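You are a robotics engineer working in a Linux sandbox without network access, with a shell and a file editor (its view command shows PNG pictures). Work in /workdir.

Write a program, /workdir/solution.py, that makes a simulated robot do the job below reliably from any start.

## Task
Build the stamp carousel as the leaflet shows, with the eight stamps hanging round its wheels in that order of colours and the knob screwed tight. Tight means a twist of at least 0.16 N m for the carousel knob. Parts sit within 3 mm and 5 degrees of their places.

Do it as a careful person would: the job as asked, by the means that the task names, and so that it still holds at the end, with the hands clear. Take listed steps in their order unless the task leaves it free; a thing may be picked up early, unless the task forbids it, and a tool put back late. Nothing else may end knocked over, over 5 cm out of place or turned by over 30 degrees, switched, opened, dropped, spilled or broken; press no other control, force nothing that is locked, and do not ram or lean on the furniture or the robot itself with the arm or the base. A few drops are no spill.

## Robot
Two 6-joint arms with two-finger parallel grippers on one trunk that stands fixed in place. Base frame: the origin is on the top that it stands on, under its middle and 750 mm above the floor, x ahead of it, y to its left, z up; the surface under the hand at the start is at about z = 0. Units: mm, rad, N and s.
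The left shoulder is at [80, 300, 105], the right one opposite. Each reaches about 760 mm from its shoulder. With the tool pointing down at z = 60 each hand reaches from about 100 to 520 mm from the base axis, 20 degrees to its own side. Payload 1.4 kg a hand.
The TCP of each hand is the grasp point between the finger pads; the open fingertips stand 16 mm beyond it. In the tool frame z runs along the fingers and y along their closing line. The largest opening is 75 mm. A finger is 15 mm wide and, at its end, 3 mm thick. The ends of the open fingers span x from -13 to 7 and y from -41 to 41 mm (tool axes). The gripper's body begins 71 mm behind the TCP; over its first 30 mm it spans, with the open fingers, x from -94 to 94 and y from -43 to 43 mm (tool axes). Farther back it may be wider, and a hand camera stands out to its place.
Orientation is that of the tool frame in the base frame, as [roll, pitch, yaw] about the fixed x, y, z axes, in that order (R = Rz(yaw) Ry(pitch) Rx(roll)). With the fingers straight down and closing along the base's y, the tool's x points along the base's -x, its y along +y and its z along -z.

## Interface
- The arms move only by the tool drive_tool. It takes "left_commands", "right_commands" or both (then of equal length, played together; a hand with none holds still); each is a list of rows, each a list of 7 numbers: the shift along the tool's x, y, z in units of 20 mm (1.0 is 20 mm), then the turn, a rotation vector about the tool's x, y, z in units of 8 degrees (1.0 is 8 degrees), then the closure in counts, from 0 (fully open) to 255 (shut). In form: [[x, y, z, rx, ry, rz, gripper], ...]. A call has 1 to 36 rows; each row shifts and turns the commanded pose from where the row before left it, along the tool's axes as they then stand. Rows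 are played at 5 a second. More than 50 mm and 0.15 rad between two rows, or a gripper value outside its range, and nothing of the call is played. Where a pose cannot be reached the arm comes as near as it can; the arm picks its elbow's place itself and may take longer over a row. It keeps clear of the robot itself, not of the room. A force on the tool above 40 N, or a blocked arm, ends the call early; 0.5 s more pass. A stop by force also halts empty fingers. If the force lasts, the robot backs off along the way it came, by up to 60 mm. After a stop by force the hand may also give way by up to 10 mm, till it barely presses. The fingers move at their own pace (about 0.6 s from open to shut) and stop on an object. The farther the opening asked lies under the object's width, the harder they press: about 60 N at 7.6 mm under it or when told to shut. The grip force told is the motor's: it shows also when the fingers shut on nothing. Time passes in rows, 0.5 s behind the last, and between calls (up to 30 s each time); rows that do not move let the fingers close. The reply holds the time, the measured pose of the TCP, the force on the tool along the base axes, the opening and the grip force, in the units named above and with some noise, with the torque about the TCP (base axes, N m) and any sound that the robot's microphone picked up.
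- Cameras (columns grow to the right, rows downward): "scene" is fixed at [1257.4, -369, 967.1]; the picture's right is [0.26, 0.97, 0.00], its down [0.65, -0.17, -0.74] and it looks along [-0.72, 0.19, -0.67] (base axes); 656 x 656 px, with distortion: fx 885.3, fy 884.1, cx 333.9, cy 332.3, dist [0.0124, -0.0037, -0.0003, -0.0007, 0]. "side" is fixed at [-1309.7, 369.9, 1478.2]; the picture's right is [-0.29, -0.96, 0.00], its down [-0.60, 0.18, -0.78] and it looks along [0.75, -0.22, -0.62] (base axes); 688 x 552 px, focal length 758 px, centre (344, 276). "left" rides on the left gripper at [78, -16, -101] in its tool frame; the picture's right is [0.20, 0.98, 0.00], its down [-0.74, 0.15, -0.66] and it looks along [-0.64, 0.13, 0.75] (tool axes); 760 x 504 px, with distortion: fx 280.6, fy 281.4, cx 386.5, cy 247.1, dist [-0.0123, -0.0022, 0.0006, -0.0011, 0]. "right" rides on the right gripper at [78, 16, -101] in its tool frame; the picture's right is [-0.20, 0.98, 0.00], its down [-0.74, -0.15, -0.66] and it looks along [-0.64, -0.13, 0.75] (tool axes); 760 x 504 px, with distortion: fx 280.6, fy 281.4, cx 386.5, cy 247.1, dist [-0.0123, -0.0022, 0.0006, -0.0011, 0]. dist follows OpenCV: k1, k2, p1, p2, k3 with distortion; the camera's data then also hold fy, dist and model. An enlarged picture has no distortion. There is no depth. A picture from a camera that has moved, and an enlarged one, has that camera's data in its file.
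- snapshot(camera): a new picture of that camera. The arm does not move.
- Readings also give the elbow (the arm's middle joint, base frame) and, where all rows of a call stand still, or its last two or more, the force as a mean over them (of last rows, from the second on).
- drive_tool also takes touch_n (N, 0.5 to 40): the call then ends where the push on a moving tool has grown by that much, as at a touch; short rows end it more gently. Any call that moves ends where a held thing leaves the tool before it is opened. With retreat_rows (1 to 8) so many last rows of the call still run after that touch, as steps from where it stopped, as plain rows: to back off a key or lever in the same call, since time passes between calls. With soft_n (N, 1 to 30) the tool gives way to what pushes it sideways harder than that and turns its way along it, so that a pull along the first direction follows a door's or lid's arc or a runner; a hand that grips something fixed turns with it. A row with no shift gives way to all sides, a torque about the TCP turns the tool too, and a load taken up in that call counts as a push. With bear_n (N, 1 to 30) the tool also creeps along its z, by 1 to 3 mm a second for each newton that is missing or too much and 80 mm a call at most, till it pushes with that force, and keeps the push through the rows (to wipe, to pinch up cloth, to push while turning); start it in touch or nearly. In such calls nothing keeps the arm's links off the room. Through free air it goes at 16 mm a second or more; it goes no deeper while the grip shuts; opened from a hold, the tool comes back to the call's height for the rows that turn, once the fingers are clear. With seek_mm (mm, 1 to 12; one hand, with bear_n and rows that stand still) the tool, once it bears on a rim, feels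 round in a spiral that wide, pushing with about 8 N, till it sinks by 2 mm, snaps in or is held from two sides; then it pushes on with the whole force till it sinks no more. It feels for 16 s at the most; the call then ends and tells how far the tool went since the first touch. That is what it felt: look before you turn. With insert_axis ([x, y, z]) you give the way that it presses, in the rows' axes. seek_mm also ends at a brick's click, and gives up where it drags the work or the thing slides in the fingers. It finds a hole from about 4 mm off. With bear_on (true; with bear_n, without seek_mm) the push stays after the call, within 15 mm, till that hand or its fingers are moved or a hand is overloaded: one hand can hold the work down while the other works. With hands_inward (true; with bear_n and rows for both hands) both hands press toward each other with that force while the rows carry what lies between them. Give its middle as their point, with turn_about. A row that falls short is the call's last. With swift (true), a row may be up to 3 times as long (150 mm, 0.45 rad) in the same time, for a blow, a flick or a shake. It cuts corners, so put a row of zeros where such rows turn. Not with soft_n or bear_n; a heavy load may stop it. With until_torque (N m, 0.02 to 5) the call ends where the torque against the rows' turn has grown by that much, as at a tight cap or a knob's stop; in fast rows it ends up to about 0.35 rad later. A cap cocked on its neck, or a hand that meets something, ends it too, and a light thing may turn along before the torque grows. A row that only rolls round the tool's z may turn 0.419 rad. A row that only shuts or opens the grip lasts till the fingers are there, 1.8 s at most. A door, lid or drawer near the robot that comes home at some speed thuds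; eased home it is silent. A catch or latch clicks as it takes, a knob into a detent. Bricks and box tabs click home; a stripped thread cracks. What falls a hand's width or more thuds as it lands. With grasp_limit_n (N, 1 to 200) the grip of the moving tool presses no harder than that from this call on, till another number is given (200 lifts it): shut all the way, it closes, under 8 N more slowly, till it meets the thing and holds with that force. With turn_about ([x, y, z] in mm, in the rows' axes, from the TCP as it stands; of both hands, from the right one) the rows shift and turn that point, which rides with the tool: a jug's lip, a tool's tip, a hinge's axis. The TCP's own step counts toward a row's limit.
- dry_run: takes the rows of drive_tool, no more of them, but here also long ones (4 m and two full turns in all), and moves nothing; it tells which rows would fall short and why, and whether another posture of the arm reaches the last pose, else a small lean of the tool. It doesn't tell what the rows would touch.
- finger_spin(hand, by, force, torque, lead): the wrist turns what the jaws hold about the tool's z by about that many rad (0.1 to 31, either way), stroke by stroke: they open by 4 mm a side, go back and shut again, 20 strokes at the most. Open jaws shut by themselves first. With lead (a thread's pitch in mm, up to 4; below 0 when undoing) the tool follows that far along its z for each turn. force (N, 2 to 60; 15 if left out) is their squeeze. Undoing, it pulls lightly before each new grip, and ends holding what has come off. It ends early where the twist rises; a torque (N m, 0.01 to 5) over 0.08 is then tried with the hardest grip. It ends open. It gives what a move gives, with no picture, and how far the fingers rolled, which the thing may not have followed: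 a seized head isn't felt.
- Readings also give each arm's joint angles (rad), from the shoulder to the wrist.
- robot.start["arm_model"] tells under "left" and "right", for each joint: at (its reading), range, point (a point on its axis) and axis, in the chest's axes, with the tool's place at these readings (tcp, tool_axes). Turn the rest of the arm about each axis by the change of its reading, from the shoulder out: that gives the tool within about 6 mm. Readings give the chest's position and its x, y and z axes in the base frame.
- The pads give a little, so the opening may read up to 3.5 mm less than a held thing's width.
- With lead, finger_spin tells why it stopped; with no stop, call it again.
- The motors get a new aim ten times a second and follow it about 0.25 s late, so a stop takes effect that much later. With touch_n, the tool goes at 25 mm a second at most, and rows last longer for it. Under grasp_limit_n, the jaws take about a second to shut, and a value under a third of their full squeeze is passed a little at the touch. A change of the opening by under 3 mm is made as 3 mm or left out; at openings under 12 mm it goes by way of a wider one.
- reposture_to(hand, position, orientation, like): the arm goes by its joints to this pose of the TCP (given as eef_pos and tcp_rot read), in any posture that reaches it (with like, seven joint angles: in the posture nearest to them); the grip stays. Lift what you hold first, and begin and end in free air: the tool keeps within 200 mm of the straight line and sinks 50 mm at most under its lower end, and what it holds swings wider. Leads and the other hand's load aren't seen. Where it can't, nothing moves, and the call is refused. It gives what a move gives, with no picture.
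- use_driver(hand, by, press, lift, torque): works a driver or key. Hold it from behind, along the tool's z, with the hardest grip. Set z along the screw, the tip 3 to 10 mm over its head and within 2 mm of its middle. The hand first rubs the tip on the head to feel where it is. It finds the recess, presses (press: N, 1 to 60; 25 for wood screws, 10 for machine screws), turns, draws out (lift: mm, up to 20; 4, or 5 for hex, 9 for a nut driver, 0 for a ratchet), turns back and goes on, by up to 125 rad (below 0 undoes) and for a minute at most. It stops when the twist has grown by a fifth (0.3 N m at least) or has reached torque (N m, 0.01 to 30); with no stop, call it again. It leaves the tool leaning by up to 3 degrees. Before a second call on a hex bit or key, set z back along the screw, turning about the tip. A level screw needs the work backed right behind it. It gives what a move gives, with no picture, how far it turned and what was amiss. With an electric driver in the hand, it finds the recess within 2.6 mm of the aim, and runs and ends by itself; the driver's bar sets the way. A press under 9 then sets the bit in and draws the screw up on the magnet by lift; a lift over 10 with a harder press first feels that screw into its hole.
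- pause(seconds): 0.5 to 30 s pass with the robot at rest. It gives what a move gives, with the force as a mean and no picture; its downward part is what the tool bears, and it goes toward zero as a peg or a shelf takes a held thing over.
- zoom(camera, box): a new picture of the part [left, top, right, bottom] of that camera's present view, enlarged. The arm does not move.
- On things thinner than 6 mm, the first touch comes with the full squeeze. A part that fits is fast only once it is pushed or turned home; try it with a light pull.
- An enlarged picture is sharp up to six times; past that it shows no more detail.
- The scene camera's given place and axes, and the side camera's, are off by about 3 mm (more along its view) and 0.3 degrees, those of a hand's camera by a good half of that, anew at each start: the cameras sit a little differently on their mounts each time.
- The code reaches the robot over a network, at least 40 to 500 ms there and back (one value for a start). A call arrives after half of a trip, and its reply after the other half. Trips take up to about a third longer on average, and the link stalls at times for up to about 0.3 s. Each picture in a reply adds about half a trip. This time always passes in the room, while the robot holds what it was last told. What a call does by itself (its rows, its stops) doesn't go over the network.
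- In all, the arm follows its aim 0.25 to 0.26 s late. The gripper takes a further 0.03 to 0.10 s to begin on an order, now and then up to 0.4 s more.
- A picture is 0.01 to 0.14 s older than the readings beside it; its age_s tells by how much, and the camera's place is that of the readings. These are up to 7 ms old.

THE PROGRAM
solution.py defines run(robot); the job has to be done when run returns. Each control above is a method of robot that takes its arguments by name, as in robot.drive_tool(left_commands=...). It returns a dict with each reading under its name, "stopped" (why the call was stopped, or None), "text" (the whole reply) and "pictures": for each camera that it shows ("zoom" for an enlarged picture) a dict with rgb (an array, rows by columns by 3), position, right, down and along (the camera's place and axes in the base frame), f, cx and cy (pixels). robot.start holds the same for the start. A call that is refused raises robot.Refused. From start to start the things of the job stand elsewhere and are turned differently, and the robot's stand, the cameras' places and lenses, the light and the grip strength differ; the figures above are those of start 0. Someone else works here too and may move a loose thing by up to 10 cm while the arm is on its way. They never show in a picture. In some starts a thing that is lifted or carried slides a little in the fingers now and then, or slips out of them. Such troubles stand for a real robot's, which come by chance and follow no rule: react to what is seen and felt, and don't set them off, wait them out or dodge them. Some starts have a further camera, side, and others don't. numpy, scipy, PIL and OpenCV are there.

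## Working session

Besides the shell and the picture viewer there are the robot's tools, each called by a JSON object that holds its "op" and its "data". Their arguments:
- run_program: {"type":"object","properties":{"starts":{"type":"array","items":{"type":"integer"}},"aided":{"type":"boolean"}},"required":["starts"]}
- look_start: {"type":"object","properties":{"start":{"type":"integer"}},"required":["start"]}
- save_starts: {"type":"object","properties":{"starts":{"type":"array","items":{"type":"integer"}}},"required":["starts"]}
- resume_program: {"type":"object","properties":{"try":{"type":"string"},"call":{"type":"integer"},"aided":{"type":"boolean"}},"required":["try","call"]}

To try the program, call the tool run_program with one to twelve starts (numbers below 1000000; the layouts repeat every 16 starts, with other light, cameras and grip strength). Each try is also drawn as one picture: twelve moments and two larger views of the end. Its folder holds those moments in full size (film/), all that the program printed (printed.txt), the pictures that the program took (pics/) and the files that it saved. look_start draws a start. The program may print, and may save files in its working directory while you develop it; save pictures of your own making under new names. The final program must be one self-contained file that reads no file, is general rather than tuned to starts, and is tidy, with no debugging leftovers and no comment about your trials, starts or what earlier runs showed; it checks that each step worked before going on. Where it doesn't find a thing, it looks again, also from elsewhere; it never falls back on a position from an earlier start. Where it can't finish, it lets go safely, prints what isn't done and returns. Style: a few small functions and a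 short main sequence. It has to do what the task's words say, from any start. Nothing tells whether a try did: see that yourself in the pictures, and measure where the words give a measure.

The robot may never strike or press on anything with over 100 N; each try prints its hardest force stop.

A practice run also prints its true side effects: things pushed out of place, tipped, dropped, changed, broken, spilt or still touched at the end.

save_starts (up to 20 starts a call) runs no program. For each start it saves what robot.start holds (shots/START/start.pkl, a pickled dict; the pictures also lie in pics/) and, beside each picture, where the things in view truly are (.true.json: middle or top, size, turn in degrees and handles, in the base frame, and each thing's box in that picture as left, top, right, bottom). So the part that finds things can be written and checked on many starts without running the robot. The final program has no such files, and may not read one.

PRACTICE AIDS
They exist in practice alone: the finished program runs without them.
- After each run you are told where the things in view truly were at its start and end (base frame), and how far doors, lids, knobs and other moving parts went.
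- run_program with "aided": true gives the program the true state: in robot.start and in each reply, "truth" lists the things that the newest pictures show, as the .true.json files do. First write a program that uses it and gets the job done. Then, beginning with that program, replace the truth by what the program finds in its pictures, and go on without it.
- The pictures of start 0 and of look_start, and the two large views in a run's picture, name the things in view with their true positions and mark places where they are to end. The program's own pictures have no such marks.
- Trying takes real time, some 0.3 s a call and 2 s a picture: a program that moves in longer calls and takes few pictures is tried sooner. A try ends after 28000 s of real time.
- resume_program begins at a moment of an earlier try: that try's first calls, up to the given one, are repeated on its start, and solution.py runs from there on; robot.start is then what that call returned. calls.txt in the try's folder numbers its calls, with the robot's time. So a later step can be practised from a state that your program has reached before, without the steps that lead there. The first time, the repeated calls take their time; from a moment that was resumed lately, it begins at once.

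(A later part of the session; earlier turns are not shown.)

```bash
cd /workdir && cmp solution.py /tmp/solution_080.py && cmp solution.py runs/080_start11030/solution.py && echo "solution.py is the file that was tried"
grep -n "DEBUG\|debug\|pickle\|open(\|truth\|imwrite" solution.py; awk 'length>120' solution.py | wc -l
python3 - <<'EOF'
import numpy as np
# foot, large wheel (x, y, yaw), red blue green yellow black, small wheel (x, y, yaw), orange white purple
R = {
11030: ((350,-51),(351,-51,-106),[(300,-37),(321,-95),(383,-92),(399,-33),(348,1)],(351,-51,-97),[(312,-46),(365,-86),(373,-21)]),
11031: ((313,-4),(314,-3,-30),[(288,-49),(349,-44),(362,17),(309,47),(263,7)],(314,-4,-150),[(294,-37),(353,-4),(294,30)]),
11032: ((366,-43),(366,-43,-106),[(398,-85),(416,-25),(364,10),(316,-29),(337,-86)],(366,-43,-83),[(389,-74),(381,-7),(327,-48)]),
11033: ((325,115),(325,115,-149),[(320,63),(373,95),(359,155),(298,160),(274,103)],(325,115,-7),[(320,77),(360,130),(293,138)]),
11034: ((378,159),(378,159,-36),[(378,211),(329,174),(348,116),(409,116),(429,175)],(378,159,-61),[(379,197),(345,141),(411,139)]),
11035: ((358,186),(359,185,-114),[(409,196),(364,238),(310,207),(323,147),(385,139)],(359,185,-136),[(396,195),(332,213),(348,149)]),
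11036: ((335,8),(336,8,-85),[(375,42),(315,56),(283,4),(323,-43),(380,-19)],(335,8,12),[(364,33),(299,20),(343,-29)]),
11037: ((307,-75),(308,-75,-94),[(351,-48),(294,-24),(256,-72),(288,-124),(347,-109)],(308,-75,-118),[(339,-55),(273,-57),(308,-113)]),
11038: ((352,-30),(353,-30,-84),[(397,-56),(391,5),(331,17),(301,-36),(341,-81)],(352,-31,178),[(386,-51),(354,8),(318,-49)]),
11039: ((337,-59),(338,-59,-76),[(286,-72),(333,-111),(385,-78),(371,-19),(309,-14)],(337,-58,41),[(299,-66),(362,-87),(349,-22)]),
}
for s, (foot, lw, low, sw, up) in R.items():
    out, firsts = [], []
    for (x, y, yaw), pts, r in ((lw, low, 52), (sw, up, 38)):
        n = len(pts); p = np.array(pts, float) - (x, y)
        a0 = np.degrees(np.arctan2(p[0, 1], p[0, 0])); firsts.append(a0)
        k = round((a0 - (yaw - 90)) / (360 / n))
        a = np.radians(yaw - 90 + (k + np.arange(n)) * 360 / n)
        out.append(np.linalg.norm(p - r * np.c_[np.cos(a), np.sin(a)], axis=1).max())
    print(s, 'worst distance from the ordered seats: lower %.1f, upper %.1f mm; orange vs red %.0f deg' % (*out, (firsts[1] - firsts[0] + 180) % 360 - 180))
EOF
```

```text
solution.py is the file that was tried
0
11030 worst distance from the ordered seats: lower 1.3, upper 1.3 mm; orange vs red 8 deg
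11031 worst distance from the ordered seats: lower 2.4, upper 1.5 mm; orange vs red -2 deg
11032 worst distance from the ordered seats: lower 1.2, upper 1.3 mm; orange vs red -1 deg
11033 worst distance from the ordered seats: lower 0.8, upper 1.7 mm; orange vs red -2 deg
11034 worst distance from the ordered seats: lower 1.5, upper 0.6 mm; orange vs red -2 deg
11035 worst distance from the ordered seats: lower 1.7, upper 0.9 mm; orange vs red 3 deg
11036 worst distance from the ordered seats: lower 1.3, upper 0.9 mm; orange vs red -0 deg
11037 worst distance from the ordered seats: lower 1.5, upper 1.5 mm; orange vs red 1 deg
11038 worst distance from the ordered seats: lower 1.2, upper 1.8 mm; orange vs red 0 deg
11039 worst distance from the ordered seats: lower 1.7, upper 1.0 mm; orange vs red -2 deg
```

View /workdir/runs/080_start11038/film.png

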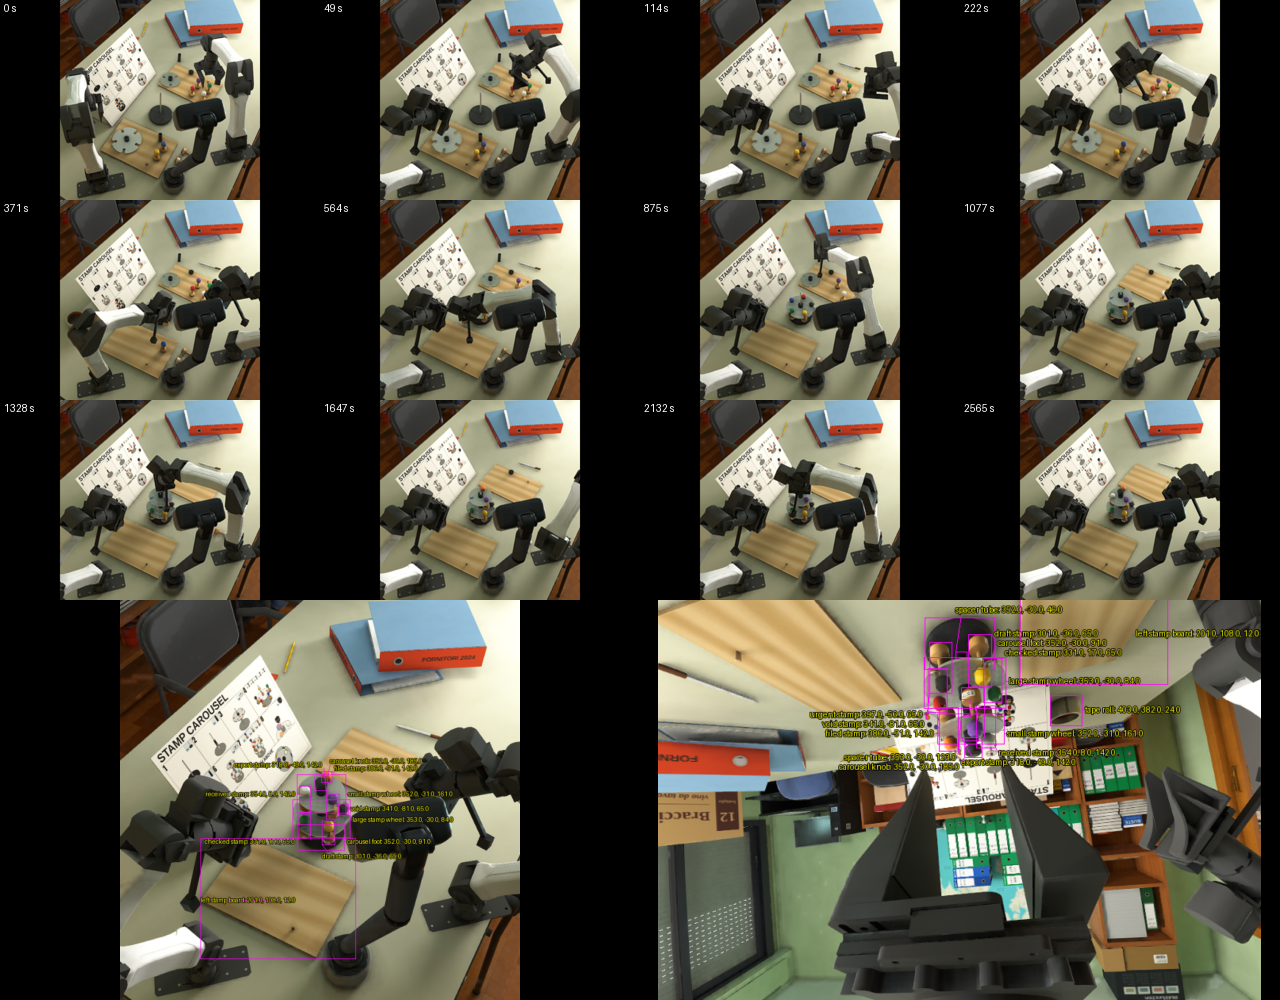

